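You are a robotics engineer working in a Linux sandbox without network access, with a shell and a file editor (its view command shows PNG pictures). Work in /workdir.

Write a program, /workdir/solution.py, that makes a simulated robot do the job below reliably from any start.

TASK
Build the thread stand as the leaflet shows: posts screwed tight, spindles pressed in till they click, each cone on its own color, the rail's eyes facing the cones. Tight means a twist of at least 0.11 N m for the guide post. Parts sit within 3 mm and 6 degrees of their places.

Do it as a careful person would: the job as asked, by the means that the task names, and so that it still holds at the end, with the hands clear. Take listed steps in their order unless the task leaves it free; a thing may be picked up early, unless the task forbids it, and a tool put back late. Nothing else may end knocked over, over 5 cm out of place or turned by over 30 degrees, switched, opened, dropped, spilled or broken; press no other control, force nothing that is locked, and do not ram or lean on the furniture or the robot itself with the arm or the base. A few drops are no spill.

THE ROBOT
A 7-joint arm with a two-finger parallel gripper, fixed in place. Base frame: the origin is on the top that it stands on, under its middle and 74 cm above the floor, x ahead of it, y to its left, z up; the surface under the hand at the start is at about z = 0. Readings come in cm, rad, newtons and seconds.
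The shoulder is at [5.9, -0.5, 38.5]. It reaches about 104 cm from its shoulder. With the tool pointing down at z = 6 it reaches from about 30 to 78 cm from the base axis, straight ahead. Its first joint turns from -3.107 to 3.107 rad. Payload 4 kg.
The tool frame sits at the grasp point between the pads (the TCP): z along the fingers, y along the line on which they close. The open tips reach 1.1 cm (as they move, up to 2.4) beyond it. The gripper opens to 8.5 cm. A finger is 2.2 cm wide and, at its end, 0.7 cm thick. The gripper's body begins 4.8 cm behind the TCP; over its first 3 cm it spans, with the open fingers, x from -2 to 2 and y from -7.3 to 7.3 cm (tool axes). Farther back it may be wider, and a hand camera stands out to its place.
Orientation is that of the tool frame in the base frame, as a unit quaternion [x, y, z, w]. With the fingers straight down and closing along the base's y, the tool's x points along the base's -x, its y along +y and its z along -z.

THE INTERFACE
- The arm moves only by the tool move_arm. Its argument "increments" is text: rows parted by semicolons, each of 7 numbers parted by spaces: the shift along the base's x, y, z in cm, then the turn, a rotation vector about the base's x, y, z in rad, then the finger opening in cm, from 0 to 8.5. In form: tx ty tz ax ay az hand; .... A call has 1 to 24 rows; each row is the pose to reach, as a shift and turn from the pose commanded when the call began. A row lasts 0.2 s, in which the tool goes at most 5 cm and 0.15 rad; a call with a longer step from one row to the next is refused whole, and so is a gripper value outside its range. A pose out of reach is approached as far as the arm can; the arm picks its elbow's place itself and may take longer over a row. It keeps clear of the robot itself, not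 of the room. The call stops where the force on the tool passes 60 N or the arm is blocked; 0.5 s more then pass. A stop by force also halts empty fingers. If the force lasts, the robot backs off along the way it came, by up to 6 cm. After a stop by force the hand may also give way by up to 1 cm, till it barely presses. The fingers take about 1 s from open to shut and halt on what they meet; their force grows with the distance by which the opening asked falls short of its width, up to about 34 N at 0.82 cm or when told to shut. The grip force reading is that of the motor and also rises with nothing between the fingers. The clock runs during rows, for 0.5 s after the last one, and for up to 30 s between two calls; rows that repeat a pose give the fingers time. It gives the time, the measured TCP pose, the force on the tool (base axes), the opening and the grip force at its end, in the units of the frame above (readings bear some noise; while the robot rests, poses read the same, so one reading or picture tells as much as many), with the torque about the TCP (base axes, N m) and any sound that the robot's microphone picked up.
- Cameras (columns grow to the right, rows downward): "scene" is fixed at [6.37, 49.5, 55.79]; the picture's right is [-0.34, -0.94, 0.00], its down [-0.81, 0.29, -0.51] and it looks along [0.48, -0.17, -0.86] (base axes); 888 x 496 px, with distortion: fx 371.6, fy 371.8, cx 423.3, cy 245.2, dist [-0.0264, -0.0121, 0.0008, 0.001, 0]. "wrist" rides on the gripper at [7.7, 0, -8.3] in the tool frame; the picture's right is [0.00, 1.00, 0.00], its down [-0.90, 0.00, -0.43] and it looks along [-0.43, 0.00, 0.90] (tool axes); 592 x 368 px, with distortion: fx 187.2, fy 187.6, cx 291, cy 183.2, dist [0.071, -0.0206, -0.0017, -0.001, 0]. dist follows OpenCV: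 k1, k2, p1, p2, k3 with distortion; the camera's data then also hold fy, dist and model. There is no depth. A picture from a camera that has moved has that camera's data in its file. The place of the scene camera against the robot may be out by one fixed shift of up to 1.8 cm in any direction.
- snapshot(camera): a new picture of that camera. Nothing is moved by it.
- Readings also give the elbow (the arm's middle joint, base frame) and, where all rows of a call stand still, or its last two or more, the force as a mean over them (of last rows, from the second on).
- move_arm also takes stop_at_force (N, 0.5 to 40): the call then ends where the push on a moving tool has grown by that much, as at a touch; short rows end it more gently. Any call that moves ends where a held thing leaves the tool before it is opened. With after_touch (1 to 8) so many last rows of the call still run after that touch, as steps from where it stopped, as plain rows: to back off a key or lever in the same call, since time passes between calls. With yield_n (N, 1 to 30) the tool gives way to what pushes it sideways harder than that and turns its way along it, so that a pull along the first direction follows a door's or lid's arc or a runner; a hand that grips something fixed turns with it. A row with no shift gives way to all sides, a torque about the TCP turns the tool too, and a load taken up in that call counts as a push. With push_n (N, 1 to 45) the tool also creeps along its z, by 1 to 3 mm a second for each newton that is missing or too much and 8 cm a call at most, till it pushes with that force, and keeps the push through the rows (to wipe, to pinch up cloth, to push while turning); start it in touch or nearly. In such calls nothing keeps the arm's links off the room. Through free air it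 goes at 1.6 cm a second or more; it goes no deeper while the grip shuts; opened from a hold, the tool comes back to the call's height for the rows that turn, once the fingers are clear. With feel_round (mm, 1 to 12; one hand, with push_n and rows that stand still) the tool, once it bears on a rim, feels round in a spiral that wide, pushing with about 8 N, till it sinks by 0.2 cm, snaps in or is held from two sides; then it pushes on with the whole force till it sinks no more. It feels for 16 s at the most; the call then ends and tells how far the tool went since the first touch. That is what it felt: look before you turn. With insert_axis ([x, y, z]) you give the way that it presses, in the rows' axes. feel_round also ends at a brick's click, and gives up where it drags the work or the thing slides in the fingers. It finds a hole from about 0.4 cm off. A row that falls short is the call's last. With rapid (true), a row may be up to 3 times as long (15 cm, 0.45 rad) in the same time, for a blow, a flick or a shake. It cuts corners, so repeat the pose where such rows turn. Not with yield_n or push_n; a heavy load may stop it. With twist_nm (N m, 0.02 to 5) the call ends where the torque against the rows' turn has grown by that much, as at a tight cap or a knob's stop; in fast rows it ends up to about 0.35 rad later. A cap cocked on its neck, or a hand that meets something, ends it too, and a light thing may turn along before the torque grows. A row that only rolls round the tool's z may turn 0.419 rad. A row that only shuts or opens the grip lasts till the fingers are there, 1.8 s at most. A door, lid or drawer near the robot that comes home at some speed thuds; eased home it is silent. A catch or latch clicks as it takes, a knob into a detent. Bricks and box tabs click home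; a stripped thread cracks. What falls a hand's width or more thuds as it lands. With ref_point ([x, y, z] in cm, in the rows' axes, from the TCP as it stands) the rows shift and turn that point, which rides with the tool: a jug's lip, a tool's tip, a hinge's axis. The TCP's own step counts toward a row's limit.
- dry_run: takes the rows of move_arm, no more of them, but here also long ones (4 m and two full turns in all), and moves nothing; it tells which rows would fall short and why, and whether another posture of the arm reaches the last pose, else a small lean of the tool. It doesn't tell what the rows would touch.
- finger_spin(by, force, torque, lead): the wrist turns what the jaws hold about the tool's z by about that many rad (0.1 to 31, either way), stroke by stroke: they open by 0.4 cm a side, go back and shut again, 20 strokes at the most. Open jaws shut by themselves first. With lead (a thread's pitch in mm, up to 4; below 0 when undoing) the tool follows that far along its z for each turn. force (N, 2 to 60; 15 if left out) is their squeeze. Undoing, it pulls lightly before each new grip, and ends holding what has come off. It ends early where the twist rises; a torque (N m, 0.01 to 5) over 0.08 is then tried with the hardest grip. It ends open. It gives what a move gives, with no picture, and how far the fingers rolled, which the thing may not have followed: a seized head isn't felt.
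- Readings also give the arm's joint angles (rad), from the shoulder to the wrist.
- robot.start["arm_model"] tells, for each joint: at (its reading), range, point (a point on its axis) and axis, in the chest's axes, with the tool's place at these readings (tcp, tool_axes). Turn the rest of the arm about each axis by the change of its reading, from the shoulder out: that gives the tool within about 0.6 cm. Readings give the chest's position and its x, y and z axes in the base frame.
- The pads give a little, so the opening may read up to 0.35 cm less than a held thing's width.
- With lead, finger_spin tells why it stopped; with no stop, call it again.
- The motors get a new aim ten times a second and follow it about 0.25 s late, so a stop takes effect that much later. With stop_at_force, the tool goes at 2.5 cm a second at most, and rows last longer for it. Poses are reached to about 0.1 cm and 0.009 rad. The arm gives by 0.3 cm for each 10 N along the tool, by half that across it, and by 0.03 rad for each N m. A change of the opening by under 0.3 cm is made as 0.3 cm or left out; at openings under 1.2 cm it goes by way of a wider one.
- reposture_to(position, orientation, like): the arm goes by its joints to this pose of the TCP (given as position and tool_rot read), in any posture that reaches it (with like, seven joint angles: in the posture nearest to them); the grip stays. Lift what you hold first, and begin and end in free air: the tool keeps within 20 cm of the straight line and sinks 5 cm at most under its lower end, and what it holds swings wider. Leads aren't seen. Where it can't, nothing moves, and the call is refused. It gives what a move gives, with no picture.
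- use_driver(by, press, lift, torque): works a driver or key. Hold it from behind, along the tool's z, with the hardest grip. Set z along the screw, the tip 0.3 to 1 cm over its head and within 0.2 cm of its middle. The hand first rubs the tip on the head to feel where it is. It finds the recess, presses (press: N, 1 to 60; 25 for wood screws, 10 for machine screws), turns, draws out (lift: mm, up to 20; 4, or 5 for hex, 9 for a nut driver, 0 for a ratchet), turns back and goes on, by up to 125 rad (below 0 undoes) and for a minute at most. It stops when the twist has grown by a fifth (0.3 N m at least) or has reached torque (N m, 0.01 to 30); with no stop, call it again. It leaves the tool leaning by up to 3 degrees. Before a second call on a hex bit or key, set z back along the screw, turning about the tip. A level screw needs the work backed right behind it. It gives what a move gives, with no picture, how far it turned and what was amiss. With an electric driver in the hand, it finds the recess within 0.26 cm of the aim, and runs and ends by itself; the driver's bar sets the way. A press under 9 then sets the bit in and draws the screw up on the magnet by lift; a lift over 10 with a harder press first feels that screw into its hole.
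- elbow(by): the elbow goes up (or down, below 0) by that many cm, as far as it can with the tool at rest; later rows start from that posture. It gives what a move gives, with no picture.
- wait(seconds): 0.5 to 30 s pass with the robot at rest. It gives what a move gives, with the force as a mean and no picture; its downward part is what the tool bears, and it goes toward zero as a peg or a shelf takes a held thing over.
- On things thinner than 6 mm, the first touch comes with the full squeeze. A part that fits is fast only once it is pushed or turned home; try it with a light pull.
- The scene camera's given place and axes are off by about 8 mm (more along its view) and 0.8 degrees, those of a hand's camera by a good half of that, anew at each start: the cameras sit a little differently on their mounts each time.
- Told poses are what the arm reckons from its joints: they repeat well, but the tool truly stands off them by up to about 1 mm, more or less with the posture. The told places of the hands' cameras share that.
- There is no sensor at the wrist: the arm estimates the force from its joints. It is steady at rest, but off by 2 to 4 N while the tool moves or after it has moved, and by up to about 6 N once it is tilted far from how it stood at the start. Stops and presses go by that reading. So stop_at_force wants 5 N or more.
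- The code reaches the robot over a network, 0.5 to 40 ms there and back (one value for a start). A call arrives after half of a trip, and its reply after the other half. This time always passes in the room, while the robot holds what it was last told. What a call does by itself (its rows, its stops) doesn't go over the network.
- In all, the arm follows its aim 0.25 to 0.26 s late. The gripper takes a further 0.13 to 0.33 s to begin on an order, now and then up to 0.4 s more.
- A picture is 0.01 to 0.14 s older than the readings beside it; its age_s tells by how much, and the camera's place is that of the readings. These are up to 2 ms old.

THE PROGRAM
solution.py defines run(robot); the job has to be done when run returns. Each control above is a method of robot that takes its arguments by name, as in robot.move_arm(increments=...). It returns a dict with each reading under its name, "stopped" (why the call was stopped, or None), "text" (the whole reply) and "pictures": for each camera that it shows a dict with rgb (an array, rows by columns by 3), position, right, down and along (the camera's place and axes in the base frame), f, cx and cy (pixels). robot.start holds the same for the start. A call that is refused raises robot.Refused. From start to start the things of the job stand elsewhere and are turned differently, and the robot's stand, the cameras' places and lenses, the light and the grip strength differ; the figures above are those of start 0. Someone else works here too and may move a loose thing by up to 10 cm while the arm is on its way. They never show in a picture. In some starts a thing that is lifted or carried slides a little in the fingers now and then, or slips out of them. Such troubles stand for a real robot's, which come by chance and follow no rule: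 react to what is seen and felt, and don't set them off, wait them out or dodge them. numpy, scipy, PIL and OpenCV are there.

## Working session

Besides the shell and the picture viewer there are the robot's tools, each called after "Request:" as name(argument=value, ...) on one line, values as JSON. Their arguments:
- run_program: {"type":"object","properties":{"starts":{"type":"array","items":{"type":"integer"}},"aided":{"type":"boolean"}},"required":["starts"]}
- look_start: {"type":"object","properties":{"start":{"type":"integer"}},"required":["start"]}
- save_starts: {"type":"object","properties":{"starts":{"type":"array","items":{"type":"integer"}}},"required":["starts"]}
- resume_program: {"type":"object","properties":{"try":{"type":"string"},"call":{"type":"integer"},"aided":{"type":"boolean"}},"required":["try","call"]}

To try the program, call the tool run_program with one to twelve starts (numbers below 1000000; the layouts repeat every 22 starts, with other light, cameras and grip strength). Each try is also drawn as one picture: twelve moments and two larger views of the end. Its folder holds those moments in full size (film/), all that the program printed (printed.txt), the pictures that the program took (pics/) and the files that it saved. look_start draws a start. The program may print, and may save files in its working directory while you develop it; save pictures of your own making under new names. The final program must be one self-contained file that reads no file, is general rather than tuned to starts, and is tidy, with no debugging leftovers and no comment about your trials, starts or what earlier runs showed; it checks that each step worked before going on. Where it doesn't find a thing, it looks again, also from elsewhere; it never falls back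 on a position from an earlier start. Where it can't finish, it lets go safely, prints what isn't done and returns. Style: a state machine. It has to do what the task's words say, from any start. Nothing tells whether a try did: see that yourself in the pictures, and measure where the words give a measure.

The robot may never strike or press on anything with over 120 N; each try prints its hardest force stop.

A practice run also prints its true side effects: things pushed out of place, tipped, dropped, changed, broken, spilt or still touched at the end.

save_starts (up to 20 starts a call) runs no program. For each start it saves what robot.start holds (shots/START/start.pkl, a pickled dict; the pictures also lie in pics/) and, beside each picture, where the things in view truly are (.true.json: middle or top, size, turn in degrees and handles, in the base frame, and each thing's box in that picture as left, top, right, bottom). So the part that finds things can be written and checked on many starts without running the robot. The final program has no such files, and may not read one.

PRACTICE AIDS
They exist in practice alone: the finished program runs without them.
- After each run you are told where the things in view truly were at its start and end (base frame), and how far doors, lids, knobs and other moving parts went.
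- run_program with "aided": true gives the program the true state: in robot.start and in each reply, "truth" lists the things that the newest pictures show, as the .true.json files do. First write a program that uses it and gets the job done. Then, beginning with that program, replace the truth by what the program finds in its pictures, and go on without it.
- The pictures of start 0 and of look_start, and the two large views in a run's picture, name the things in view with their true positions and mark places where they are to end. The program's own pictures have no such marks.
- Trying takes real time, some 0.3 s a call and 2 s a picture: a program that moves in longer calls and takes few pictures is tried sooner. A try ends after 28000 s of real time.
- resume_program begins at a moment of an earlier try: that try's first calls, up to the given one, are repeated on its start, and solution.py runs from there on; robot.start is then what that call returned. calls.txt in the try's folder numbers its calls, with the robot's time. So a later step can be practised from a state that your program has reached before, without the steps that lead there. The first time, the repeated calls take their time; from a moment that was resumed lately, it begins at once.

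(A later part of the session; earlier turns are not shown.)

```bash
cd /workdir; cat src/30_vision.py
```

```text
# ---------------------------------------------------------------- pictures

# Mean and spread of log(red/green), log(blue/green) and log(brightness), all relative to the mat.
MATERIALS = {
    "mat": ((0.0, 0.0, -0.03), (0.055, 0.065, 0.24)),
    "wood": ((0.16, -0.28, 0.15), (0.08, 0.09, 0.24)),
    "carpet": ((0.14, -0.10, 0.0), (0.05, 0.06, 0.25)),
    "white": ((0.04, -0.11, 0.42), (0.06, 0.07, 0.16)),
    "pink": ((0.74, 0.32, -0.15), (0.20, 0.13, 0.45)),
    "yellow": ((0.13, -0.82, 0.0), (0.10, 0.22, 0.40)),
    "blue": ((-0.33, 0.33, -0.35), (0.11, 0.12, 0.45)),
    "teal": ((-0.46, -0.03, -0.05), (0.13, 0.08, 0.45)),
    "black": ((0.04, -0.08, -1.0), (0.07, 0.09, 0.32)),
    "brown": ((0.25, -0.27, -0.68), (0.08, 0.09, 0.28)),
    "red": ((0.42, -0.17, -0.05), (0.11, 0.10, 0.30)),
}
CAMOUFLAGED, HIDDEN = 1, 2  # in a cover: pixels that show a part's colour anyway; pixels with something in the way


def look_up(image, pixels):
    """The image's values at pixel positions of any array shape."""
    rows, columns = pixels[..., 1].round().astype(int), pixels[..., 0].round().astype(int)
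    return image[rows.clip(0, image.shape[0] - 1), columns.clip(0, image.shape[1] - 1)]


class View:
    """One picture with its camera. The mount is the camera's true place relative to the told one."""

    def __init__(self, picture, mount, tool=None, opening=None):
        rgb = picture["rgb"].astype(np.float32)
        self.light, self.size = (rgb / 255) ** 2.2, np.array(rgb.shape[1::-1])
        u, _, vt = np.linalg.svd(np.column_stack([picture["right"], picture["down"], picture["along"]]))
        self.told = Pose(picture["position"], u @ vt)
        self.focal = np.array([picture["f"], picture.get("fy", picture["f"])])
        self.centre = np.array([picture["cx"], picture["cy"]])
        self.distortion = np.array(picture.get("dist", np.zeros(5)))[:4]
        self.tool, self.opening = tool, opening
        logs = np.log(cv2.GaussianBlur(rgb, (0, 0), 0.6) + 10)
        self.colour = np.dstack([logs[..., 0] - logs[..., 1], logs[..., 2] - logs[..., 1], logs.mean(-1)])
        self.shares = {}
        self.remount(mount)

    def remount(self, mount):
        self.pose = self.told.nudged(mount)
        self.hand = HIDDEN * self.paint([self.tool(piece) for piece in hand_pieces(self.opening)] if self.tool else [], 2)

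    def project(self, points, pose=None):
        """Pixel positions of points, and whether they lie in the picture."""
        q = (pose or self.pose).local(points).astype(points.dtype)
        x, y = np.moveaxis(q[..., :2] / np.maximum(q[..., 2:], 0.05), -1, 0)
        k1, k2, p1, p2 = self.distortion
        r = np.minimum(x * x + y * y, 3.3)
        gain = 1 + k1 * r + k2 * r * r
        pixels = self.centre + self.focal * np.stack([x * gain + 2 * p1 * x * y + p2 * (r + 2 * x * x),
                                                      y * gain + 2 * p2 * x * y + p1 * (r + 2 * y * y)], -1)
        return pixels, (r < 3.3) & ((pixels > 3) & (pixels < self.size - 4)).all(-1)

    def paint(self, pieces, margin):
        """A mask of the hulls of these point sets."""
        mask = np.zeros(self.size[::-1], np.uint8)
        for piece in pieces:
            ahead = piece[self.pose.local(piece)[:, 2] > 0.3]
            if len(ahead) > 2:
                pixels = self.project(ahead)[0].clip(-3000, 3000)
                cv2.fillConvexPoly(mask, cv2.convexHull(pixels.round().astype(np.int32)), 1)
        return cv2.dilate(mask, np.ones((2 * margin + 1,) * 2, np.uint8))

    def cover(self, parts, camouflage=()):
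        """A mask of what the hand and these parts hide, and of some camouflaged patches."""
        hidden = HIDDEN * self.paint([part.pose(piece) for part in parts for piece in part.shape.pieces()], 1)
        return np.max([self.hand, hidden, CAMOUFLAGED * self.paint(camouflage, 2)], 0)

    def sample(self, image, points, cover=None):
        """The image's values at points, and whether these are in plain sight."""
        pixels, inside = self.project(points)
        return look_up(image, pixels), inside & (look_up(self.hand if cover is None else cover, pixels) == 0)

    def classify(self, mat_colour):
        """Works out each pixel's share of every material."""
        colour = self.colour - np.float32(mat_colour)
        odds = np.array([np.exp(-0.5 * (((colour - np.float32(mean)) / np.float32(spread)) ** 2).sum(-1).clip(0, 60))
                         for mean, spread in MATERIALS.values()])
        self.shares = dict(zip(MATERIALS, odds / (odds.sum(0) + 1e-7)))
        self.shares["red"] = cv2.morphologyEx(self.shares["red"], cv2.MORPH_CLOSE, np.ones((7, 7)))
        self.shares.update(vivid=self.share(RINGS), light=1.5 * colour[..., 2], warm=2 * (colour[..., 0] - colour[..., 1]))

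    def share(self, materials):
        return np.minimum(sum(self.shares[m] for m in materials), 1)

    def find_edges(self, shape, pose, cover, reach, floor=-np.inf):
        """Looks for a shape's edges within reach (pixels) of where the pose puts them.

        Gives the edge points in the shape's frame, the pixels found, their normals, and how many were in sight.
        """
        points, tangents, outs, materials = shape.edges(pose.local(self.pose.p))
        pixels, keep = self.project(pose(points))
        along = unit(self.project(pose(points + 0.01 * unit(tangents)))[0] - pixels)
        normals = along[:, ::-1] * [1, -1]
        normals *= np.sign(((self.project(pose(points + 0.01 * outs))[0] - pixels) * normals).sum(-1))[:, None]
        steps = np.arange(-reach - 2, reach + 2.01, 0.25)
        lines = pixels[:, None] + steps[:, None] * normals[:, None]
        free = look_up(cover, lines) < np.where(np.isin(materials, [*RINGS, "brown"]), CAMOUFLAGED, HIDDEN)[:, None]
        keep &= free[:, np.abs(steps) <= 2].all(-1) & (pose(points)[:, 2] > floor)
        if not keep.any():
            return points[keep], pixels[keep], normals[keep], 0
        points, pixels, normals, materials, lines, free = (a[keep] for a in (points, pixels, normals, materials, lines, free))
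        profiles = cv2.remap(self.light, lines.astype(np.float32), None, cv2.INTER_LINEAR, borderMode=cv2.BORDER_REPLICATE)
        slope = np.linalg.norm(gaussian_filter1d(profiles, 3, axis=1, order=1, mode="nearest"), axis=-1)
        slope *= 460 / (profiles.mean((1, 2))[:, None] + 0.01) ** 0.55
        weight = np.ones_like(slope)
        for material in set(materials) & set(self.shares):
            rows = materials == material
            share = look_up(self.shares[material], lines[rows])
            weight[rows] = (-14 * gaussian_filter1d(share, 5, axis=1, order=1, mode="nearest")).clip(0.03, 1)
        weight *= (np.abs(steps) <= reach) * np.exp(-0.5 * (steps / reach) ** 2) * free
        peak = np.zeros_like(slope, bool)
        peak[:, 1:-1] = (slope[:, 1:-1] >= slope[:, :-2]) & (slope[:, 1:-1] > slope[:, 2:])
        merit = slope * weight * peak
        rows, best = np.arange(len(points)), merit.argmax(1).clip(1, len(steps) - 2)
        before, top, after = (slope[rows, best + k] for k in (-1, 0, 1))
        offset = steps[best] + 0.125 * ((before - after) / (before - 2 * top + after - 1e-9)).clip(-1, 1)
        found = (top > 4) & (merit[rows, best] > 1.2)
        return points[found], (pixels + offset[:, None] * normals)[found], normals[found], len(points)


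class Freedom:
    """The ways a pose may be off: spreads of shift and turn along the axes of a frame, about its origin."""

    def __init__(self, frame, spreads):
        self.frame, self.spreads = frame, np.array(spreads, float)

    def apply(self, pose, amounts):
        return self.frame.nudged(amounts * self.spreads) @ self.frame.inverse() @ pose


def fit_edges(shape, pose, freedom, views, covers, reaches=(5, 3, 2), floor=-np.inf):
    """The pose that lays a shape's edges on the pictures', and the share of edges in sight that it meets."""
    amounts, met = np.zeros(6), 0.0
    for reach in reaches:
        found = [view.find_edges(shape, freedom.apply(pose, amounts), cover, reach, floor)
                 for view, cover in zip(views, covers)]

        def misses(trial):
            moved = freedom.apply(pose, trial)
            return np.concatenate([((view.project(moved(points))[0] - pixels) * normals).sum(-1)
                                   for view, (points, pixels, normals, _) in zip(views, found)])

        counts = [len(f[0]) for f in found]
        if sum(counts) < 8:
            return pose, 0.0
        trust = np.repeat([100 / max(n, 25) for n in counts], counts)
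        for _ in range(5):
            miss = misses(amounts)
            slopes = np.column_stack([(misses(amounts + 0.01 * e) - miss) / 0.01 for e in np.eye(6)])
            weights = trust / (1 + (miss / (0.25 * reach)) ** 2)
            amounts = amounts - np.linalg.solve(slopes.T @ (weights[:, None] * slopes) + np.eye(6),
                                                slopes.T @ (weights * miss) + amounts)
        met = (np.abs(misses(amounts)) < 0.8).sum() / sum(f[3] for f in found)
    return freedom.apply(pose, amounts), met


def likeness(shape, origins, axes, views, covers, floor=-np.inf):
    """For many poses of a part: how well each patch shows its material, less what shows of it where it should not.

    Also gives how much of the part is in sight, summed over the views.
    """
    origins, axes = np.float32(origins)[:, None], np.float32(axes)[:, None]
    h, r, turn, out, rise, area = np.float32(shape.patches.T)
    low, high = shape.body
    stations = np.float32(np.r_[np.linspace(low + 0.3, high - 0.3, 6), low, high])
    widths = np.float32(shape.radius(np.clip(stations, low + 0.01, high - 0.01)))[:, None]
    hit, weight, stray, margin = np.zeros((4, len(origins)))
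    for view, cover in zip(views, covers):
        eye, own = np.float32(view.pose.p), view.share(shape.colours)
        across = unit(np.cross(axes, eye - origins))
        radial = np.cos(turn)[:, None] * np.cross(across, axes) + np.sin(turn)[:, None] * across
        points = origins + h[:, None] * axes + r[:, None] * radial
        facing = ((out[:, None] * radial + rise[:, None] * axes) * unit(eye - points)).sum(-1)
        facing = area * (facing - 0.15).clip(0) * (points[..., 2] > floor)
        facing /= facing.sum(-1, keepdims=True) + 1e-6
        for material in set(shape.patch_materials) - {"shaded"}:
            which = shape.patch_materials == material
            pixels, inside = view.project(points[:, which])
            values = look_up(own if material == "any" else view.shares[material], pixels)
            seen = inside * facing[:, which] * np.float32([1, 0.35, 0])[look_up(cover, pixels)]
            if material == "any":
                stray, margin = stray + (values * seen).sum(-1), margin + seen.sum(-1)
            else:
                hit, weight = hit + (values * seen).sum(-1), weight + seen.sum(-1)
        middles = origins + stations[:, None] * axes
        gaps = 0.2 + 0.01 * np.linalg.norm(eye - middles, axis=-1, keepdims=True)
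        to_eye = unit(eye - middles)
        beyond = np.cross(across, to_eye) * (widths * np.abs((to_eye * axes).sum(-1, keepdims=True)) + gaps)
        ends = (middles + beyond * np.float32([[0]] * 6 + [[1], [-1]]))[:, 6:]
        sides = [(middles + side * (widths + gaps) * across)[:, :6] for side in (-1, 1)]
        pixels, inside = view.project(np.hstack([*sides, ends]))
        state = look_up(cover, pixels)
        seen = inside * (state < HIDDEN) * np.r_[[0.05] * 12, 0.2, 0.2] * (middles[:, [*range(6), *range(8)], 2] > floor)
        stray, margin = stray + (look_up(own, pixels) * seen * (state == 0)).sum(-1), margin + seen.sum(-1)
    return hit / (weight + 0.1) - stray / (margin + 0.05), weight


def improve_likeness(shape, pose, freedom, views, covers, floor=-np.inf):
    """The pose of best likeness nearby, by drawing poses ever closer round the best ones."""
    draws = np.random.default_rng(0)
    mean, spread = np.zeros(6), np.ones(6)
    origin, axis = freedom.frame.local(pose.p), pose.axis @ freedom.frame.R
    for _ in range(6):
        amounts = np.vstack([mean, mean + spread * draws.standard_normal((250, 6))])
        steps = amounts * freedom.spreads
        turns = Rotation.from_rotvec(steps[:, 3:])
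        merit = likeness(shape, freedom.frame(turns.apply(origin) + steps[:, :3]), turns.apply(axis) @ freedom.frame.R.T,
                         views, covers, floor)[0] - 0.01 * (amounts ** 2).sum(-1)
        best = amounts[np.argsort(-merit)[:20]]
        mean, spread = best.mean(0), best.std(0) + 0.03
    return freedom.apply(pose, mean)


def floor_plan(views, images, frame, half, step):
    """What the views agree on over a level rectangle (rows along its x), NaN where none sees it."""
    xs, ys = (np.arange(-h, h + 1e-6, step) for h in half)
    points = frame(grid(xs, ys, [0])).reshape(len(xs), len(ys), 3)
    layers = []
    for view, image in zip(views, images):
        values, seen = view.sample(image, points)
        layers.append(np.where(seen[..., None], values.reshape(*seen.shape, -1), np.nan))
    return np.ma.median(np.ma.masked_invalid(layers), axis=0).filled(np.nan).astype(np.float32)


def match_pattern(plan, frame, pattern, corner, step, yaws):
    """The pose at which a pattern, whose first cell lies at corner, best matches a square floor plan."""
    pivot, best = (len(plan) - 1) / 2, (frame, 0.0)
    for yaw in yaws:
        turned = cv2.warpAffine(plan, cv2.getRotationMatrix2D((pivot, pivot), -yaw / DEG, 1), plan.shape[1::-1],
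                                borderMode=cv2.BORDER_REPLICATE)
        _, alike, _, (column, row) = cv2.minMaxLoc(cv2.matchTemplate(turned, pattern, cv2.TM_CCOEFF_NORMED))
        if alike > best[1]:
            offset = (np.array([row, column]) - pivot) * step - corner
            best = frame @ level([0, 0, 0], yaw) @ Pose([*offset, 0]), alike
    return best


def search_base(views, middle, radius):
    """The base's likeliest pose within a radius, by its pattern of colours, and how alike it is."""
    step, frame = 0.5, level(at_height(middle, BASE_TOP))
    plan = floor_plan(views, [view.colour[..., :2] for view in views], frame, [radius + 18] * 2, step)
    if np.isnan(plan).all():
        return frame, 0.0
    plan = np.where(np.isnan(plan), np.nanmedian(plan, (0, 1)), plan)
    xs, ys = (np.arange(m - h - 1, m + h + 1.01, step) for m, h in zip(BOARD_MIDDLE, BOARD_HALF))
    cells = grid(xs, ys)
    pattern = np.zeros((len(cells), 2), np.float32)
    pattern[(np.abs(cells - BOARD_MIDDLE) < BOARD_HALF).all(-1)] = MATERIALS["wood"][0][:2]
    for colour, centre in RINGS.items():
        rho = np.linalg.norm(cells - centre, axis=-1)
        pattern[(rho > RING_RADII[0]) & (rho < RING_RADII[1])] = MATERIALS[colour][0][:2]
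    pattern = cv2.GaussianBlur(pattern.reshape(len(xs), len(ys), 2), (0, 0), 0.8)
    return match_pattern(plan, frame, pattern, cells[0], step, np.arange(0, 360, 4) * DEG)


def search_mat(views, middle):
    """The mat's pose, with its y toward the robot, and how alike it is."""
    step, frame = 0.5, level(at_height(middle, MAT_TOP))
    plan = floor_plan(views, [view.share(["mat"]) for view in views], frame, [62, 62], step)
    xs, ys = (np.arange(-h - 3, h + 3.01, step) for h in MAT_HALF)
    cells = grid(xs, ys)
    pattern = (np.abs(cells) < MAT_HALF).all(-1).reshape(len(xs), len(ys)).astype(np.float32)
    plan = np.nan_to_num(plan[..., 0], nan=0.3)
    rough = match_pattern(plan, frame, pattern, cells[0], step, np.arange(0, 180, 4) * DEG)[0]
    mat, alike = match_pattern(plan, frame, pattern, cells[0], step, rough.yaw + np.arange(-3, 3.1, 0.5) * DEG)
    return level(mat.p, mat.yaw + (np.pi if mat.local([0, 0, 0])[1] < 0 else 0)), alike


def search_bank(views, mat):
    """How far the table is seen to be clear on the robot's side of the mat."""
    depth, length = 16, MAT_HALF[0] + 12
    frame = mat @ Pose([0, MAT_HALF[1] + 1 + depth / 2, -MAT_TOP])
    plan = floor_plan(views, [view.share(["wood", "red"]) for view in views], frame, [length, depth / 2], 1.0)
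    blocked = ~(cv2.blur(np.nan_to_num(plan[..., 0]), (1, 3)) > 0.4)
    blocked[:, -1] = True
    return Bank(mat, np.arange(-length, length + 0.5), minimum_filter1d(blocked.argmax(1), 9))


def calibrate(views, base):
    """The wrist camera's mount and the base's pose that agree best in all views, and the usual miss in pixels."""
    spreads = np.array([0.5, 0.5, 0.5, 0.01, 0.01, 0.01, 2, 2, 0.03, 0.1])
    x = np.zeros(10)

    def base_at(y):
        return base.nudged(np.r_[y[6:9] * spreads[6:9], 0, 0, y[9] * spreads[9]])

    for reach in (12, 8, 5, 3, 2, 2):
        found = [view.find_edges(BOARD, base_at(x), view.hand, reach) for view in views]

        def misses(y):
            return np.concatenate([((view.project(base_at(y)(points), view.told.nudged(y[:6] * spreads[:6]))[0] - pixels)
                                    * normals).sum(-1) for view, (points, pixels, normals, _) in zip(views, found)] + [0.3 * y])

        x = least_squares(misses, x, loss="cauchy", f_scale=0.2 * reach, max_nfev=12).x
        for view in views:
            view.remount(x[:6] * spreads[:6])
    return x[:6] * spreads[:6], base_at(x), np.median(np.abs(misses(x)))
```

```bash
cd /workdir; cat src/40_scene.py
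```

```text
# ---------------------------------------------------------------- what is known of the table

FOUND, CERTAIN = 0.42, 0.6  # figures of measure() from which a part counts as seen, and as plainly seen
UNKNOWN_TOP = 21.0  # until the table is surveyed, the hand stays over this height


class Part:
    def __init__(self, name, shape):
        self.name, self.shape = name, shape
        self.pose = None  # None while its place is unknown
        self.home = False  # whether it was felt or heard to go all the way into its seat
        self.done = False  # and then seen to stay there

    def distance(self, points):
        return self.shape.distance(self.pose.local(points))

    @property
    def middle(self):
        return self.pose(UP * self.shape.length / 2)

    @property
    def upright(self):
        return bool(self.pose.axis[2] > np.cos(12 * DEG))


def along(origin, axis):
    """A pose with this z axis whose x is level."""
    x = unit(np.cross(UP, axis)) if abs(axis[2]) < 0.999 else unit(np.cross([0, 1, 0], axis))
    return Pose(origin, np.column_stack([x, np.cross(axis, x), axis]))


class Scene:
    def __init__(self):
        self.mount = np.zeros(6)
        self.mat_colour = None
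        self.base = self.mat = self.bank = None
        self.holders, self.surveyed = [], False
        self.posts = [Part("guide post", POST) for _ in STUDS]
        self.spindles = [Part("spindle", SPINDLE) for _ in RINGS]
        self.cones = {colour: Part(colour + " cone", cone_shape(colour)) for colour in RINGS}
        self.cushion, self.rail = Part("pincushion", CUSHION), Part("rail", RAIL)
        self.parts = [*self.cones.values(), self.rail, *self.posts, *self.spindles, self.cushion]

    def others(self, *but):
        return [part for part in self.parts if part.pose and part not in but]

    def board(self):
        return Block.between(self.base, [*(BOARD_MIDDLE - BOARD_HALF), -BASE_TOP], [*(BOARD_MIDDLE + BOARD_HALF), 0])

    def slabs(self):
        """The flat things that parts may rest on, with the heights of their tops."""
        mat = Block.between(self.mat, [*-MAT_HALF, -5], [*MAT_HALF, 0])
        return [(mat, MAT_TOP), *((holder, HOLDER_TOP) for holder in self.holders), (self.board(), BASE_TOP)]

    def ground(self, points):
        """The height of what lies under points."""
        low = np.asarray(points) * [1, 1, 0] + 0.5 * UP
        return np.max([np.where(slab.distance(low) < 0, top, 0.0) for slab, top in self.slabs()], 0)

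    def clearance(self, points, radii, but=(), floors=1.0):
        """The least gap between balls and all that is known; gaps to the flat things count floors times."""
        if not self.surveyed:
            return (points[..., 2] - radii - UNKNOWN_TOP).min(-1)
        flat = [Block(Pose([0, 0, 0]), [UP], [0]), *(slab for slab, _ in self.slabs()),
                Block.between(self.base, [*np.subtract(BRASS_RING, 2.4), -1], [*np.add(BRASS_RING, 2.4), BRASS_HEIGHT]),
                *(Block.between(self.base, [x - 0.3, y - 0.3, -1], [x + 0.3, y + 0.3, STUD_HEIGHT]) for x, y in STUDS)]
        gaps = [(solid.distance(points) - radii).min(-1) * floors for solid in flat]
        gaps += [(solid.distance(points) - radii).min(-1) for solid in [self.bank, *self.others(*but)]]
        return np.min(gaps, 0)

    def learn_colour(self, views):
        """Takes the mat's colour from just round the base."""
        rim = self.base(grid(np.arange(-14, 21), [-7, -6, 11, 12], [MAT_TOP - BASE_TOP]))
        seen = [view.sample(view.colour, rim) for view in views]
        self.mat_colour = np.median(np.vstack([values[ok] for values, ok in seen]), 0)

    def classify(self, view):
        """Sorts a picture's pixels by material, allowing for its exposure."""
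        frame, half = (self.mat, MAT_HALF) if self.mat else (self.base.shifted((MAT_TOP - BASE_TOP) * UP), [30, 16])
        values, ok = view.sample(view.colour, frame(grid(np.arange(-half[0], half[0]), np.arange(-half[1], half[1]), [0])))
        ok &= (np.abs(values - self.mat_colour) < [0.08, 0.08, 0.6]).all(-1)
        view.classify([*self.mat_colour[:2], np.median(values[ok, 2]) if ok.sum() > 40 else self.mat_colour[2]])

    def covers(self, part, views, others=None):
        """For each view, where other things hide a part, and where the ring that it belongs in camouflages it."""
        patches = []
        if part is self.cushion:
            patches = [self.base(np.vstack([circle(*BRASS_RING, z, BRASS_RADIUS, 20)[0] for z in (0, BRASS_HEIGHT)]))]
        for colour in set(part.shape.colours) & set(RINGS):
            inner, outer = (self.base(circle(*RINGS[colour], 0, radius, 20)[0]) for radius in RING_RADII)
            patches = np.stack([inner, outer, np.roll(inner, 1, 0), np.roll(outer, 1, 0)], 1)
        return [view.cover(self.others(part) if others is None else others, patches) for view in views]

    def add_holder(self, parts):
        """A holder lies under parts that stand in a row."""
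        feet = np.array([part.pose.p for part in parts if part.pose and part.upright and part.pose.p[2] < 2])
        if len(feet) > 1:
            first, last = max(((a, b) for a in feet for b in feet), key=lambda ab: np.linalg.norm(ab[0] - ab[1]))
            self.holders.append(Block.between(level(at_height(first, 0), bearing(last - first)),
                                              [-2.2, -1.9, 0], [np.linalg.norm(last - first) + 2.2, 1.9, HOLDER_TOP]))

    def sunk_to(self, pose):
        """The height under which a part at this pose is out of sight."""
        return self.ground(pose.p) + 0.05 if pose.axis[2] > 0.9 else -np.inf

    def lying(self, shape, centres, ways):
        """Origins and axes of a part that lies over these points, headed these ways."""
        radii = [RAIL.half[1]] * 2 if shape is RAIL else {SPINDLE: (0.8, 0.55), CUSHION: (2.19, 2.19)}.get(
            shape, shape.radius(np.array([0.25, 0.75]) * shape.length))
        low, high = (centres * [1, 1, 0] + k * shape.length * ways for k in (-0.25, 0.25))
        low, high = (p + (self.ground(p) + r)[:, None] * UP for p, r in zip((low, high), radii))
        return (low + high) / 2 - shape.length / 2 * unit(high - low), unit(high - low)

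    def resting_poses(self, shape, centres, lying):
        """Origins and axes of a part that stands or lies with its middle over these points."""
        if not lying:
            return centres + self.ground(centres)[:, None] * UP, np.tile(UP, (len(centres), 1))
        ways = np.array([heading(a) for a in np.arange(0, 360, 7.5 if shape.length > 10 else 15) * DEG])
        return self.lying(shape, np.repeat(centres, len(ways), 0), np.tile(ways, (len(centres), 1)))

    def search(self, part, views, near=None, radius=np.inf):
        """Looks for a part anywhere on the table, or near a point; sets its pose and tells whether it is found."""
        shape, part.pose = part.shape, None
        covers = self.covers(part, views)
        cells = self.mat(grid(np.arange(-55, 55, 0.5), np.arange(-21, 32, 0.5), [0])) * [1, 1, 0]
        if near is not None:
            cells = cells[np.linalg.norm((cells - near)[:, :2], axis=-1) < radius]
        cells = cells[self.bank.distance(cells + 2 * UP) > -2]
        shares, guesses = [view.share(shape.colours) for view in views], []
        for lying in ([True] if shape is RAIL else [False, True]):
            rise = shape.radius(np.array(shape.length / 2)) if lying else shape.length / 2
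            middles = cells + (self.ground(cells) + rise)[:, None] * UP
            seen = [view.sample(share, middles, cover) for view, share, cover in zip(views, shares, covers)]
            votes = sum(values * ok for values, ok in seen) / (sum(ok for _, ok in seen) + 0.3)
            centres = cells[np.argsort(-votes)[:min((votes > 0.3).sum(), 400 if lying else 3000)]]
            if len(centres):
                origins, axes = self.resting_poses(shape, centres, lying)
                alike, sight = likeness(shape, origins, axes, views, covers)
                alike, middles = alike * (sight > 0.4), origins + axes * shape.length / 2
                for _ in range(4):
                    i = np.argmax(alike)
                    guesses.append((alike[i], along(origins[i], axes[i])))
                    alike[(np.linalg.norm(middles - middles[i], axis=-1) < 3) & (axes @ axes[i] > 0.5)] = -1
        results = []
        for _, part.pose in [guess for guess in guesses if guess[0] > max(g[0] for g in guesses) - 0.25]:
            results.append((self.measure(part, views, rough=True), part.pose))
        quality, part.pose = max(results, key=lambda result: result[0], default=(0, None))
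        if quality < FOUND:
            part.pose = None
        return part.pose is not None

    def at_rest(self, part, pose):
        """The pose of plain rest that a pose is close to, or None."""
        shape, ground = part.shape, float(self.ground(pose.p))
        if pose.axis[2] > np.cos(7 * DEG):
            sunk = {(POST, HOLDER_TOP): 1.4, (POST, BASE_TOP): 0 if part.home else -THREAD,
                    (SPINDLE, HOLDER_TOP): 1.3, (SPINDLE, BASE_TOP): 1.25}.get((shape, ground), 0)
            rest = Pose(at_height(pose(UP * shape.length / 2), ground - sunk))
            return rest if abs(rest.p[2] - pose.p[2]) < (1.2 if shape is POST else 0.8) else None
        origin, axis = self.lying(shape, pose(UP * shape.length / 2)[None], unit(pose.axis * [1, 1, 0])[None])
        rest = Pose(origin[0], swing(pose.axis, axis[0]) @ pose.R)
        return rest if angle_between(rest.axis, pose.axis) < 6 * DEG and abs(rest.p[2] - pose.p[2]) < 0.7 else None

    def measure(self, part, views, rough=False):
        """Refines a part's pose, and gives a figure from 0 to 1 for how well the pictures bear it out."""
        shape, upright, results = part.shape, part.upright, []
        covers, floor = self.covers(part, views), self.sunk_to(part.pose)

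        def freedom(shift, height, lean, turn):
            frame = level(pose(UP * shape.length / 2), bearing(pose.axis))
            return Freedom(frame, [shift, shift, height, lean, lean, 0 if upright else turn])

        for askew in ((0, 1) if rough else (0,)):
            pose = part.pose
            if rough:
                pose = improve_likeness(shape, pose, freedom(0.8, 0.6 * askew, 0.07 * askew, 0.15), views, covers, floor)
                pose = fit_edges(shape, pose, freedom(0.5, 0.5 * askew, 0.05 * askew, 0.1), views, covers, (9, 6, 4), floor)[0]
            rest = self.at_rest(part, pose)
            pose, lean = rest or pose, 0.03 if rest is None else 0.01 if shape in (POST, SPINDLE) or not upright else 0.002
            pose, met = fit_edges(shape, pose, freedom(0.5, 0.05 if rest else 0.3, lean, 0.08), views, covers, floor=floor)
            alike, sight = likeness(shape, pose.p[None], pose.axis[None], views, covers, floor)
            quality = (2 * alike[0] + met) / 3 * min(sight[0] / 0.3, 1) if alike[0] > 0.2 and met > 0.35 else 0.0
            results.append((quality - 0.05 * (rest is None), pose))
        quality, pose = max(results, key=lambda result: result[0])
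        part.pose = self.find_eyes(pose, views) if shape is RAIL and (rough or part.home) else pose
        return quality

    def measure_held(self, part, tool, view):
        """Refines the pose of a part in the fingers: it may have slid or swung along the pads, and a cone may rock."""
        shape, covers, floor, results = part.shape, self.covers(part, [view], []), self.sunk_to(part.pose), []
        rock, sway = 0.05 if part in self.cones.values() else 0.004, 0 if shape is CUSHION else 0.15
        wide = Freedom(tool @ Pose(1.5 * UP), [0.8, 0.1, 1.0, rock, sway, 0])
        narrow = Freedom(wide.frame, [0.08, 0.08, 0.08, rock / 2, sway / 8, 0.004])
        afar = [fit_edges(shape, pose, wide, [view], covers, (16, 10, 6), floor)[0]
                for pose in (part.pose, improve_likeness(shape, part.pose, wide, [view], covers, floor))]
        for start in [part.pose, *afar]:
            pose, met = fit_edges(shape, start, narrow, [view], covers, floor=floor)
            alike = likeness(shape, pose.p[None], pose.axis[None], [view], covers, floor)[0][0]
            results.append(((alike + met) / 2 - 0.06 * (start is not part.pose), pose))
        quality, part.pose = max(results, key=lambda result: result[0])
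        return quality

    def is_missing(self, part, view):
        """Whether a picture has a good sight of a part's place and does not show it there."""
        alike, sight = likeness(part.shape, part.pose.p[None], part.pose.axis[None], [view],
                                self.covers(part, [view]), self.sunk_to(part.pose))
        return sight[0] > 0.5 and alike[0] < 0.12 and np.linalg.norm(part.middle - view.pose.p) < 50

    def move_base(self, pose):
        pose = level(pose.p, pose.yaw)
        for part in self.others():
            if part.done:
                part.pose = pose @ self.base.inverse() @ part.pose
        self.base = pose

    def track_base(self, views):
        """Measures the base anew, and shifts what is fixed on it; tells whether it is seen."""
        known = self.base
        for moved in (False, True):
            if moved:
                guess = search_base(views, known.p, 16)[0]
                self.move_base(Pose(at_height(guess.p, known.p[2]), guess.R))
            covers = [view.cover(self.others()) for view in views]
            if sum(view.find_edges(BOARD, self.base, cover, 2)[3] for view, cover in zip(views, covers)) < 50:
                break
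            base, met = fit_edges(BOARD, self.base, Freedom(self.base, [0.5, 0.5, 0, 0, 0, 0.03]), views, covers,
                                  (12, 8, 5, 3, 2) if moved else (5, 3, 2))
            if met > 0.55:
                self.move_base(base)
                return True
        self.move_base(known)
        return False

    @staticmethod
    def find_eyes(pose, views):
        """The rail's pose with its x on the side where thin rings stand out from what lies within and round them."""
        rings = np.array([np.vstack([circle(2.6, h, 0, r, 12)[0] for h in RAIL.eyes]) for r in (0.15, 0.6, 1.05)])

        def contrast(trial, view, shift):
            (within, wire, without), seen = view.sample(view.colour, trial(rings[..., [0, 2, 1]] + shift * UP))
            return (np.sqrt(((wire - within) * (wire - without) @ [1, 1, 0.25]).clip(0)) * seen.all(0)).sum()

        return max((pose, pose @ level([0, 0, 0], np.pi)),
                   key=lambda trial: sum(max(contrast(trial, view, shift) for shift in (-0.3, 0, 0.3)) for view in views))
```

```bash
cd /workdir; cat src/50_arm.py src/60_plan.py
```

```text
# ---------------------------------------------------------------- the arm

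DOWN = np.diag([1.0, -1.0, -1.0])  # the tool with its fingers down and its x along the base's x
CAMERA = np.array([7.7, 0.0, -8.3])  # in the tool's frame
WRIST_TO_TCP, WRIST_REACH = 30.95, 72.3
WIDE_OPEN = 8.5


class Setback(Exception):
    """Something did not go as planned; the job backs off and takes stock."""


class Slip(Setback):
    """The held part has left the fingers."""


def tool_at(point, yaw, pitch=0.0):
    """A tool pose whose x is headed along yaw and whose fingers are pitched that way."""
    return Pose(point, rot(yaw * UP) @ DOWN @ rot([0, pitch, 0]))


def tilt_of(tool):
    return angle_between(tool.axis, -UP)


class Arm:
    def __init__(self, robot, scene):
        self.robot, self.scene = robot, scene
        self.held = self.grip = None  # the part in the fingers, and its pose in the tool's frame
        self.held_width = 0.0
        self.opening = WIDE_OPEN
        self.note(robot.start)
        self.aim = self.tool  # the pose commanded, round which the measured one scatters
        points = np.array(robot.start["arm_model"]["point"]) + robot.start["chest position"]
        self.shoulder = at_height(points[0], points[1][2])

    def note(self, reply, aim=None):
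        """Takes in the readings after a call that was to end at the aim."""
        self.tool = Pose(reply["position"], Rotation.from_quat(reply["tool_rot"]).as_matrix())
        self.joints, self.width = reply["joint angles"], reply["grip_width"]
        self.force, self.stopped = np.array(reply["contact_force"]), reply.get("stopped") or ""
        self.aim = self.tool if self.stopped or aim is None else aim
        miss = self.aim.inverse() @ self.tool
        if abs(self.force[2]) < 4 and (np.linalg.norm(miss.p) > 0.17 or np.linalg.norm(rotvec(miss.R)) > 0.015):
            self.aim = self.tool
        part = self.held
        if part:
            part.pose = self.tool @ self.grip
            if part.shape is SPINDLE and any(sound in str(reply.get("heard")) for sound in ("snap", "click")):
                part.home = True
            if "left the tool" in self.stopped or self.width < 0.6 * self.held_width:
                self.held, part.pose = None, Pose(at_height(part.pose.p, self.scene.ground(part.pose.p)), part.pose.R)
                raise Slip(f"the {part.name} slipped out of the fingers")
        return reply

    def span(self, tool):
        """From the shoulder to the wrist."""
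        return tool.p - WRIST_TO_TCP * tool.axis - self.shoulder

    def roll(self, tool):
        """About how far the last joint is turned at a pose."""
        return wrap(bearing((swing(tool.axis, -UP) @ tool.R)[:, 0]) - bearing(self.span(tool)))

    def reaches(self, tool):
        return 30 < np.linalg.norm(self.span(tool)) < WRIST_REACH and abs(self.roll(tool)) < 168 * DEG

    def coordinates(self, tool):
        """Position, heading and lean of a pose; a straight line in them keeps the last joint in its range."""
        roll = self.roll(tool)
        if tool is self.tool:
            roll = self.joints[6] + wrap(roll - self.joints[6])
        yaw = bearing(self.span(tool)) + roll
        return np.r_[tool.p, yaw, (rot(-yaw * UP) @ rotvec(swing(-UP, tool.axis)))[:2]]

    def line(self, stops, step):
        """Poses along straight lines through coordinates, drawn in where they would be out of reach."""
        poses = []
        for a, b in zip(stops, stops[1:]):
            count = np.ceil(max(np.linalg.norm((b - a)[:3]) / step, np.linalg.norm((b - a)[3:]) / 0.1, 1e-3))
            for c in np.linspace(a, b, int(count) + 1)[1:]:
                tool = Pose(c[:3], rot(c[3] * UP) @ rot([c[4], c[5], 0]) @ DOWN)
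                span = self.span(tool)
                excess = np.hypot(*span[:2]) - np.sqrt(max(WRIST_REACH ** 2 - span[2] ** 2, 0))
                poses.append(tool.shifted(-max(excess, 0) * unit(span * [1, 1, 0])))
        return poses

    def clearance(self, tools, opening, load=None, but=(), floors=1.0):
        """The gap that the hand keeps at each pose; load is (shape, grip) of a part in it."""
        balls = hand_balls(opening)
        if load:
            own = load[0].balls()
            balls = np.vstack([balls, np.c_[load[1](own[:, :3]), own[:, 3]]])
        return self.scene.clearance(np.array([tool(balls[:, :3]) for tool in tools]), balls[:, 3], but, floors)

    def gaps(self, tools, opening=None):
        """Clearances of the hand as it is now, with what it holds."""
        if self.held:
            return self.clearance(tools, self.width, (self.held.shape, self.grip), [self.held])
        return self.clearance(tools, opening or self.opening)

    def rows(self, tools):
        steps = [(*(tool.p - self.aim.p), *rotvec(tool.R @ self.aim.R.T), self.opening) for tool in tools]
        return ";".join(" ".join(f"{value:.4f}" for value in step) for step in steps)

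    def follow(self, tools, **options):
        """Moves through poses a row apart; tells whether it was stopped on the way."""
        for i in range(0, len(tools), 24):
            self.note(self.robot.move_arm(increments=self.rows(tools[i:i + 24]), **options), tools[i:i + 24][-1])
            if self.stopped:
                return True
        return False

    def can_follow(self, tools):
        """Asks the robot whether it could go through these poses."""
        picked = [tools[i] for i in np.unique(np.linspace(0, len(tools) - 1, 24).round().astype(int))]
        try:
            return "fall short" not in self.robot.dry_run(increments=self.rows(picked))["text"]
        except self.robot.Refused:
            return False

    def route(self, goal, opening):
        """The lowest way to a pose, up, over and down, that keeps clear of everything; None if there is none."""
        start, end = self.coordinates(self.tool), self.coordinates(goal)
        margin = min(1.5, *(self.gaps([self.tool, goal], opening) - 0.15))
        step = 2.5 if self.held else 3.5
        for height in [None, *np.arange(max(start[2], end[2]), 44, 2.5)]:
            a, b = (np.r_[c[:2], height or c[2], c[3:]] for c in (start, end))
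            for turns in ([], [np.r_[a[:3], b[3:]]], [np.r_[b[:3], a[3:]]]):
                stops = [start, a, *turns, b, end]
                stops = [c for c, last in zip(stops, [None, *stops]) if last is None or np.abs(c - last).max() > 1e-6]
                if len(stops) == 1:
                    return [goal]
                if self.gaps(self.line(stops, 1.2), opening).min() > margin:
                    tools = self.line(stops, step)
                    if self.can_follow(tools):
                        return tools
        return None

    def travel(self, goal, opening=None):
        """Goes to a pose through free air."""
        opening = 0.0 if self.held else opening or self.opening
        if abs(opening - self.opening) > 0.3 and self.gaps([self.tool], opening)[0] > 0.3:
            self.set_fingers(opening)
        tools = self.route(goal, self.opening)
        if tools is None:
            raise Setback("there is no free way for the hand")
        if self.follow(tools + tools[-1:]) or np.linalg.norm(self.tool.p - goal.p) > 0.8:
            raise Setback("the arm was stopped on its way")
        if abs(opening - self.opening) > 0.3:
            self.set_fingers(opening)

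    def go_straight(self, goal, step=1.0, **options):
        """Goes straight to a pose nearby; tells whether it was stopped on the way."""
        shift, turn = goal.p - self.aim.p, rotvec(goal.R @ self.aim.R.T)
        count = int(max(np.linalg.norm(shift) / step, np.linalg.norm(turn) / 0.06)) + 1
        return self.follow([Pose(self.aim.p + t * shift, rot(t * turn) @ self.aim.R)
                            for t in np.linspace(0, 1, count + 1)[1:]], **options)

    def shift(self, by, step=1.0, **options):
        return self.go_straight(self.aim.shifted(by), step, **options)

    def bring(self, own, point, turn=np.eye(3)):
        """Brings a point of the tool's frame to a point nearby, turning the tool as well."""
        goal = Pose(point - turn @ self.tool.R @ own, turn @ self.aim.R)
        self.go_straight(goal)
        if self.aim is self.tool and not self.stopped:
            self.go_straight(goal)

    def lower(self, by, force):
        """Goes down to a touch that is due after so far, slowly at the last; tells whether it touched."""
        depths = np.r_[np.arange(by - 1.0, 0.2, -0.45)[::-1], np.arange(by + 1.0, max(by - 0.9, 0.05), -0.2)[::-1]]
        return self.follow([self.aim.shifted(-depth * UP) for depth in depths], stop_at_force=force)

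    def back_out(self, way, most=14.0):
        """Moves the way given until the hand and its load are in free air."""
        lengths = np.arange(0.5, most, 0.5)
        tools = [self.tool.shifted(way * length) for length in lengths]
        gaps = np.where([np.linalg.norm(self.span(tool)) < WRIST_REACH + 0.5 for tool in tools], self.gaps(tools), -9)
        self.go_straight(Pose(tools[np.argmax(np.minimum(gaps, 1.7))].p, self.aim.R), step=1.2)

    def set_fingers(self, opening):
        self.opening = float(np.clip(opening, 0, WIDE_OPEN))
        self.follow([self.aim] * 2)

    def let_go(self):
        self.held = None
        self.set_fingers(self.width + 1.3)

    def right_elbow(self):
        """Brings the elbow back up if it has wandered to one side."""
        if abs(self.joints[2]) > 0.8:
            self.note(self.robot.elbow(by=15), self.aim)

    def look(self):
        """A picture from the wrist camera."""
        picture = self.robot.snapshot(camera="wrist")["pictures"]["wrist"]
        view = View(picture, self.scene.mount, self.tool, self.width)
        if self.scene.mat_colour is not None:
            self.scene.classify(view)
        return view

    def viewpoint(self, target, distance, roll, pitch):
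        """The tool pose that has the target ahead of the fingers in the picture, from this distance."""
        tool = tool_at([0, 0, 0], bearing(target - self.shoulder) + roll, pitch)
        return tool.shifted(target - tool(CAMERA + distance * np.array([-0.21, 0, 0.98])))

    def look_at(self, target, distance, roll=None, pitch=12 * DEG, unlike=()):
        """Takes a picture of a point from a free place, near the angles asked and unlike the views given.

        Gives a list with the view in it, or an empty one if there is no such place.
        """
        roll = np.clip(self.roll(self.tool), -2, 2) if roll is None else roll
        choices = []
        for more, turn, lean in grid([0, 4, 9], np.arange(-135, 136, 22.5) * DEG, np.arange(-24, 37, 12) * DEG):
            tool = self.viewpoint(target, distance + more, turn, lean)
            if self.reaches(tool) and all(angle_between(tool(CAMERA) - target, v.pose.p - target) > 0.4 for v in unlike):
                choices.append((more / 10 + abs(turn - roll) / 2 + 2 * abs(lean - pitch), tool))
        tools = [tool for _, tool in sorted(choices, key=lambda choice: choice[0])]
        for tool in islice((tool for tool in tools if self.gaps([tool], WIDE_OPEN)[0] > 2), 12):
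            if self.route(tool, self.opening):
                self.travel(tool, WIDE_OPEN)
                return [self.look()]
        return []

# ---------------------------------------------------------------- choosing grips and places

MOST_TILT = 52 * DEG  # of the tool from straight down


class Seat:
    """A part's place on the base. Heights are those of the part's lower end over the base's top."""

    def __init__(self, name, parts, place, entry, sunk, home):
        self.name, self.parts, self.place, self.shape = name, parts, place, parts[0].shape
        self.entry, self.sunk, self.home = entry, sunk, home  # at the first touch; surely in; as far as it is pushed
        self.part, self.tries = None, 0

    def holds(self, part, base):
        """Whether a part is in this seat, fastened or not."""
        pose = base.inverse() @ part.pose
        if self.shape is RAIL:
            holes = np.array(sorted(pose(RAIL.hole_centres), key=lambda hole: hole[0]))
            return pose.R[1, 0] < 0 and np.abs(holes - np.c_[STUDS, [self.home + RAIL.half[1]] * 2]).max() < 0.5
        play = 0.5 if self.shape in (POST, SPINDLE, CUSHION) else 0.25
        return angle_between(pose.axis, UP) < 5 * DEG and pose.p[2] < self.sunk and np.linalg.norm(pose.p[:2] - self.place) < play


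def seats_of(scene):
    """The seats in the leaflet's order."""
    return [*(Seat("a guide post screwed onto its stud", scene.posts, stud, STUD_HEIGHT, 0.75, THREAD) for stud in STUDS),
            *(Seat(f"a spindle pressed into the {colour} ring", scene.spindles, place, 0.0, -0.7, -1.2)
              for colour, place in RINGS.items()),
            *(Seat(f"the {colour} cone on its spindle", [scene.cones[colour]], place, 7.0, 0.6, 0.0)
              for colour, place in RINGS.items()),
            Seat("the pincushion in the brass ring", [scene.cushion], BRASS_RING, BRASS_HEIGHT, 0.3, 0.0),
            Seat("the rail on the posts' pins", [scene.rail], (0.0, STUDS[0][1]), POST.length, 14.85, 14.5)]


def rail_at(underside, eyes):
    """The level rail with the middle of its underside at a point and its eyes headed that way."""
    x = heading(eyes)
    pose = Pose([0, 0, 0], np.column_stack([x, UP, np.cross(x, UP)]))
    return pose.shifted(underside - pose([0, -RAIL.half[1], RAIL.length / 2]))


def turned_over(rail):
    """The rail's pose as it reads from its other end; it looks the same either way."""
    return rail @ Pose(RAIL.length * UP, DOWN)


class Plan:
    """Where to grip a part and where to take it."""

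    def __init__(self, pick, grip, width, askew=0.0, opening=None):
        self.pick, self.grip = pick, grip  # the tool's pose, and the part's in the tool's frame
        self.width, self.askew = width, askew  # of the fingers on the part, and how much more if it stays askew
        self.opening = opening  # on their way to it
        self.goal, self.seated = None, False  # the part's pose at the end (none if it stays), and whether it is its seat


class Planner:
    def __init__(self, arm):
        self.arm, self.scene = arm, arm.scene

    @staticmethod
    def grips(part, fetch):
        """Yields (cost, tool pose in the part's frame, width) for the ways to hold a part; more if it is only fetched."""
        shape = part.shape
        if shape is RAIL:
            flat = abs(part.pose.R[2, 1]) > 0.6
            for offset, turn in grid([3.7, 5.5] + fetch * [-4, 8, -8, 10.4, -10.4], np.arange(0, 360, 90) * DEG):
                if (abs(np.sin(turn)) > 0.5) == flat:
                    for way in (-1, 1):
                        pose = Pose(UP * shape.length / 2, rot(turn * UP) @ DOWN @ rot([0, way * np.pi / 2, 0]))
                        yield abs(offset) / 3, pose @ Pose([-offset, 0, 0]), 2 * RAIL.half[0 if flat else 1]
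            return
        pitches = (0, 10, 20, 28, 36, 44) if part.upright else (42, 50, 66, 90, 114, 135)
        for pitch in {sign * p * DEG for p in pitches for sign in (-1, 1)}:
            on_foot = min(1.6 + 2.2 * np.cos(pitch), 3.25)  # the pads are to reach the pincushion's wooden foot
            heights = {POST: [12.8, 10, 7.5] + fetch * [5, 2.5], SPINDLE: [5.95, 5.0] + fetch * [2.3, 7.4],
                       CUSHION: [on_foot, on_foot - 0.75]}.get(shape, [6.3, 4.7] + fetch * [3.0])
            for rank, height in enumerate(heights):
                width = 2 * (shape.r.max() if shape is CUSHION else shape.radius(height - 1.5 * (shape.r.max() > 2)))
                for turn in np.arange(0, 360, 15) * DEG:
                    yield 0.5 * rank + 3.8 * abs(pitch), tool_at(height * UP, turn, pitch), width

    def picks(self, part, fetch=False):
        """Yields the plans to pick a part up that are in reach and clear, the easiest first, with their costs.

        A lying part that is only to be fetched to a better place may be gripped askew: the pads set it square.
        """
        arm, choices = self.arm, []
        slants = [(0, 0)]
        if fetch and not part.upright:
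            slants = grid(range(-18, 19, 3), [0]) if part.shape is RAIL else grid([0], [-36, -18, 0, 18, 36])
        for cost, hold, width in self.grips(part, fetch):
            for lean, skew in np.array(slants) * DEG:
                pick = part.pose @ level([0, 0, 0], lean) @ hold
                pick.R = rot(skew * UP) @ pick.R
                needed = width / np.cos(skew) + 2.2 * np.tan(abs(skew))
                if needed < 7.4 and tilt_of(pick) < MOST_TILT and arm.reaches(pick) and arm.reaches(pick.shifted(2 * UP)):
                    strain = (arm.roll(pick) / 2.2) ** 4 + 2 * (not arm.reaches(pick.shifted(-5 * pick.axis)))
                    choices.append((cost + strain + 19 * abs(lean) + 8 * abs(skew) + 3 * abs(pick.R[2, 1])
                                    + 0.1 * abs(arm.roll(pick) - arm.roll(arm.tool)), len(choices), hold, pick, width, needed))
        for cost, _, hold, pick, width, needed in sorted(choices):
            lift = self.lift_off_ground(part, pick, width)
            if lift is None:
                continue
            pick = pick @ Pose(lift)
            way_in = [pick.shifted(-back * pick.axis) for back in (0, 1.5, 3, 5, 7)]
            closed = arm.clearance([pick], width, but=[part], floors=10)[0]
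            for room in (1.8, 0.9) if closed > 0.3 else ():
                opening = min(needed + room, WIDE_OPEN)
                gap = min(closed, arm.clearance(way_in, opening, but=[part], floors=10).min())
                if gap > 0.3:
                    plan = Plan(pick, (hold @ Pose(lift)).inverse(), width, needed - width, opening)
                    yield cost + 2 * max(1.3 - gap, 0) + 3 * (room < 1), plan
                    break

    def lift_off_ground(self, part, pick, width):
        """The shift, in the tool's frame, that keeps the fingertips off the ground and still on a lying part."""
        if part.upright:
            return np.zeros(3)
        axis = part.pose.axis @ pick.R
        away = -unit((UP - axis[2] * axis) * [1, 0, 1])
        tips = grid([-1.1, 1.1], [-width / 2 - 0.7, width / 2 + 0.7], [fingertip(width)])
        short = (self.scene.ground(pick(tips)) + 0.17 - pick(tips)[:, 2]).max()
        lift = max(short, 0) / max((pick.R @ away)[2], 0.2)
        return lift * away if (-tips @ away).max() - lift > (-0.25 if part.shape is RAIL else 0.25) else None

    def best_place(self, part, plan, goals, entry):
        """The (cost, goal) at which a part can best be lowered by entry with this grip; None if at none."""
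        arm, choices = self.arm, []
        for cost, goal in goals:
            tool = goal @ plan.grip.inverse()
            if tilt_of(tool) < MOST_TILT and arm.reaches(tool) and arm.reaches(tool.shifted((entry + 2) * UP)):
                roll = arm.roll(tool)
                choices.append((cost + (roll / 2.2) ** 4 + 0.15 * abs(roll - arm.roll(plan.pick)), len(choices), goal, tool))
        best = None
        for cost, _, goal, tool in sorted(choices)[:30]:
            if best and cost >= best[0]:
                break
            ways = [tool.shifted(h * UP) for h in np.arange(0, entry + 3, 1.5)] + [tool.shifted(-h * tool.axis) for h in (2, 4, 6)]
            gap = arm.clearance(ways, plan.width + 1.2, but=[part], floors=10).min()
            if gap > 0.3 and (best is None or cost + 2 * max(2 - gap, 0) < best[0]):
                best = cost + 2 * max(2 - gap, 0), goal
        return best

    def seat_goals(self, seat):
        point = self.scene.base([*seat.place, seat.home])
        if seat.shape is RAIL:
            goal = rail_at(point, self.scene.base.yaw - np.pi / 2)
            return [(0, goal), (0, turned_over(goal))]
        return [(0, level(point, yaw)) for yaw in np.arange(0, 360, 15) * DEG]

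    def free_goals(self, part, lying):
        """Poses on the roomiest spot of the mat at which a part can be gripped afresh."""
        scene, arm = self.scene, self.arm
        spots = scene.mat(grid(np.arange(-38, 39, 2), np.arange(-12, 13, 2), [0]))
        room = np.min([solid.distance(spots + 0.5 * UP) for solid in [scene.board(), *scene.holders, *scene.others(part)]], 0)
        far = np.linalg.norm((spots - arm.shoulder)[:, :2], axis=-1)
        merit = np.minimum(room, 11) - (far - 60).clip(0) * 0.4 - 0.03 * np.linalg.norm(spots - part.middle, axis=-1)
        goals = []
        for rank in range(3):
            spot = spots[np.argmax(merit)]
            merit[np.linalg.norm(spots - spot, axis=-1) < 5] = -np.inf
            for yaw in np.arange(0, 360, 15) * DEG:
                goal = level(spot, yaw)
                if lying:
                    origin, axis = scene.lying(part.shape, spot[None], heading(yaw)[None])
                    level_now = rot(wrap(yaw - bearing(part.pose.axis)) * UP) @ part.pose.R
                    goal = Pose(origin[0], swing(level_now[:, 2], axis[0]) @ level_now)
                balls = part.shape.balls()
                if scene.clearance(goal(balls[:, :3]) + 0.3 * UP, balls[:, 3], [part], 10) > 1.5:
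                    goals.append((rank, goal))
        return goals

    def pair(self, part, goals, entry=0.0, fetch=False):
        """The best plan that takes a part to one of the goals; None if there is none."""
        best, least, tried = None, np.inf, 0
        for cost, plan in self.picks(part, fetch):
            if not any(tilt_of(goal @ plan.grip.inverse()) < MOST_TILT for _, goal in goals):
                continue
            place, tried = self.best_place(part, plan, goals, entry), tried + 1
            if place and cost + place[0] < least:
                best, least, plan.goal = plan, cost + place[0], place[1]
            if tried > (12 if best else 80):
                break
        return best

    def in_place(self, part):
        """A plan to grip a part from straight above where it stands; None if there is none."""
        plans = [(cost, plan) for cost, plan in self.picks(part) if tilt_of(plan.pick) < 5 * DEG]
        return min(plans, key=lambda choice: choice[0])[1] if plans else None

    def to_seat(self, part, seat):
        plan = self.pair(part, self.seat_goals(seat), seat.entry - seat.home)
        if plan:
            plan.seated = True
        return plan

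    def onward(self, part, seat=None):
        """A plan for the part in the fingers: to the seat if it can go there as it is held, or else to a free spot."""
        plan = Plan(self.arm.tool, self.arm.grip, self.arm.width)
        place = seat and self.best_place(part, plan, self.seat_goals(seat), seat.entry - seat.home)
        plan.seated = bool(place)
        for lying in ([True] if part.shape is RAIL else [False, True]):
            place = place or self.best_place(part, plan, self.free_goals(part, lying), 0)
        if not place:
            raise Setback(f"there is no place for the {part.name}")
        plan.goal = place[1]
        return plan

    def to_free_spot(self, part, seat):
        """A plan that stands a part up, or else lays it where it can be picked up for its seat."""
        if part.shape not in (POST, SPINDLE, RAIL):
            plan = self.pair(part, self.free_goals(part, False), fetch=part.upright)
            if plan or part.upright:
                return plan
        goals, now = [], part.pose
        for cost, part.pose in self.free_goals(part, True)[::2]:
            onward = self.seat_goals(seat)[:2]
            for ease, plan in self.picks(part):
                if any(tilt_of(goal @ plan.grip.inverse()) < MOST_TILT for _, goal in onward):
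                    goals.append((cost + ease, part.pose))
                    break
        part.pose = now
        return self.pair(part, goals, fetch=True) if goals else None
```

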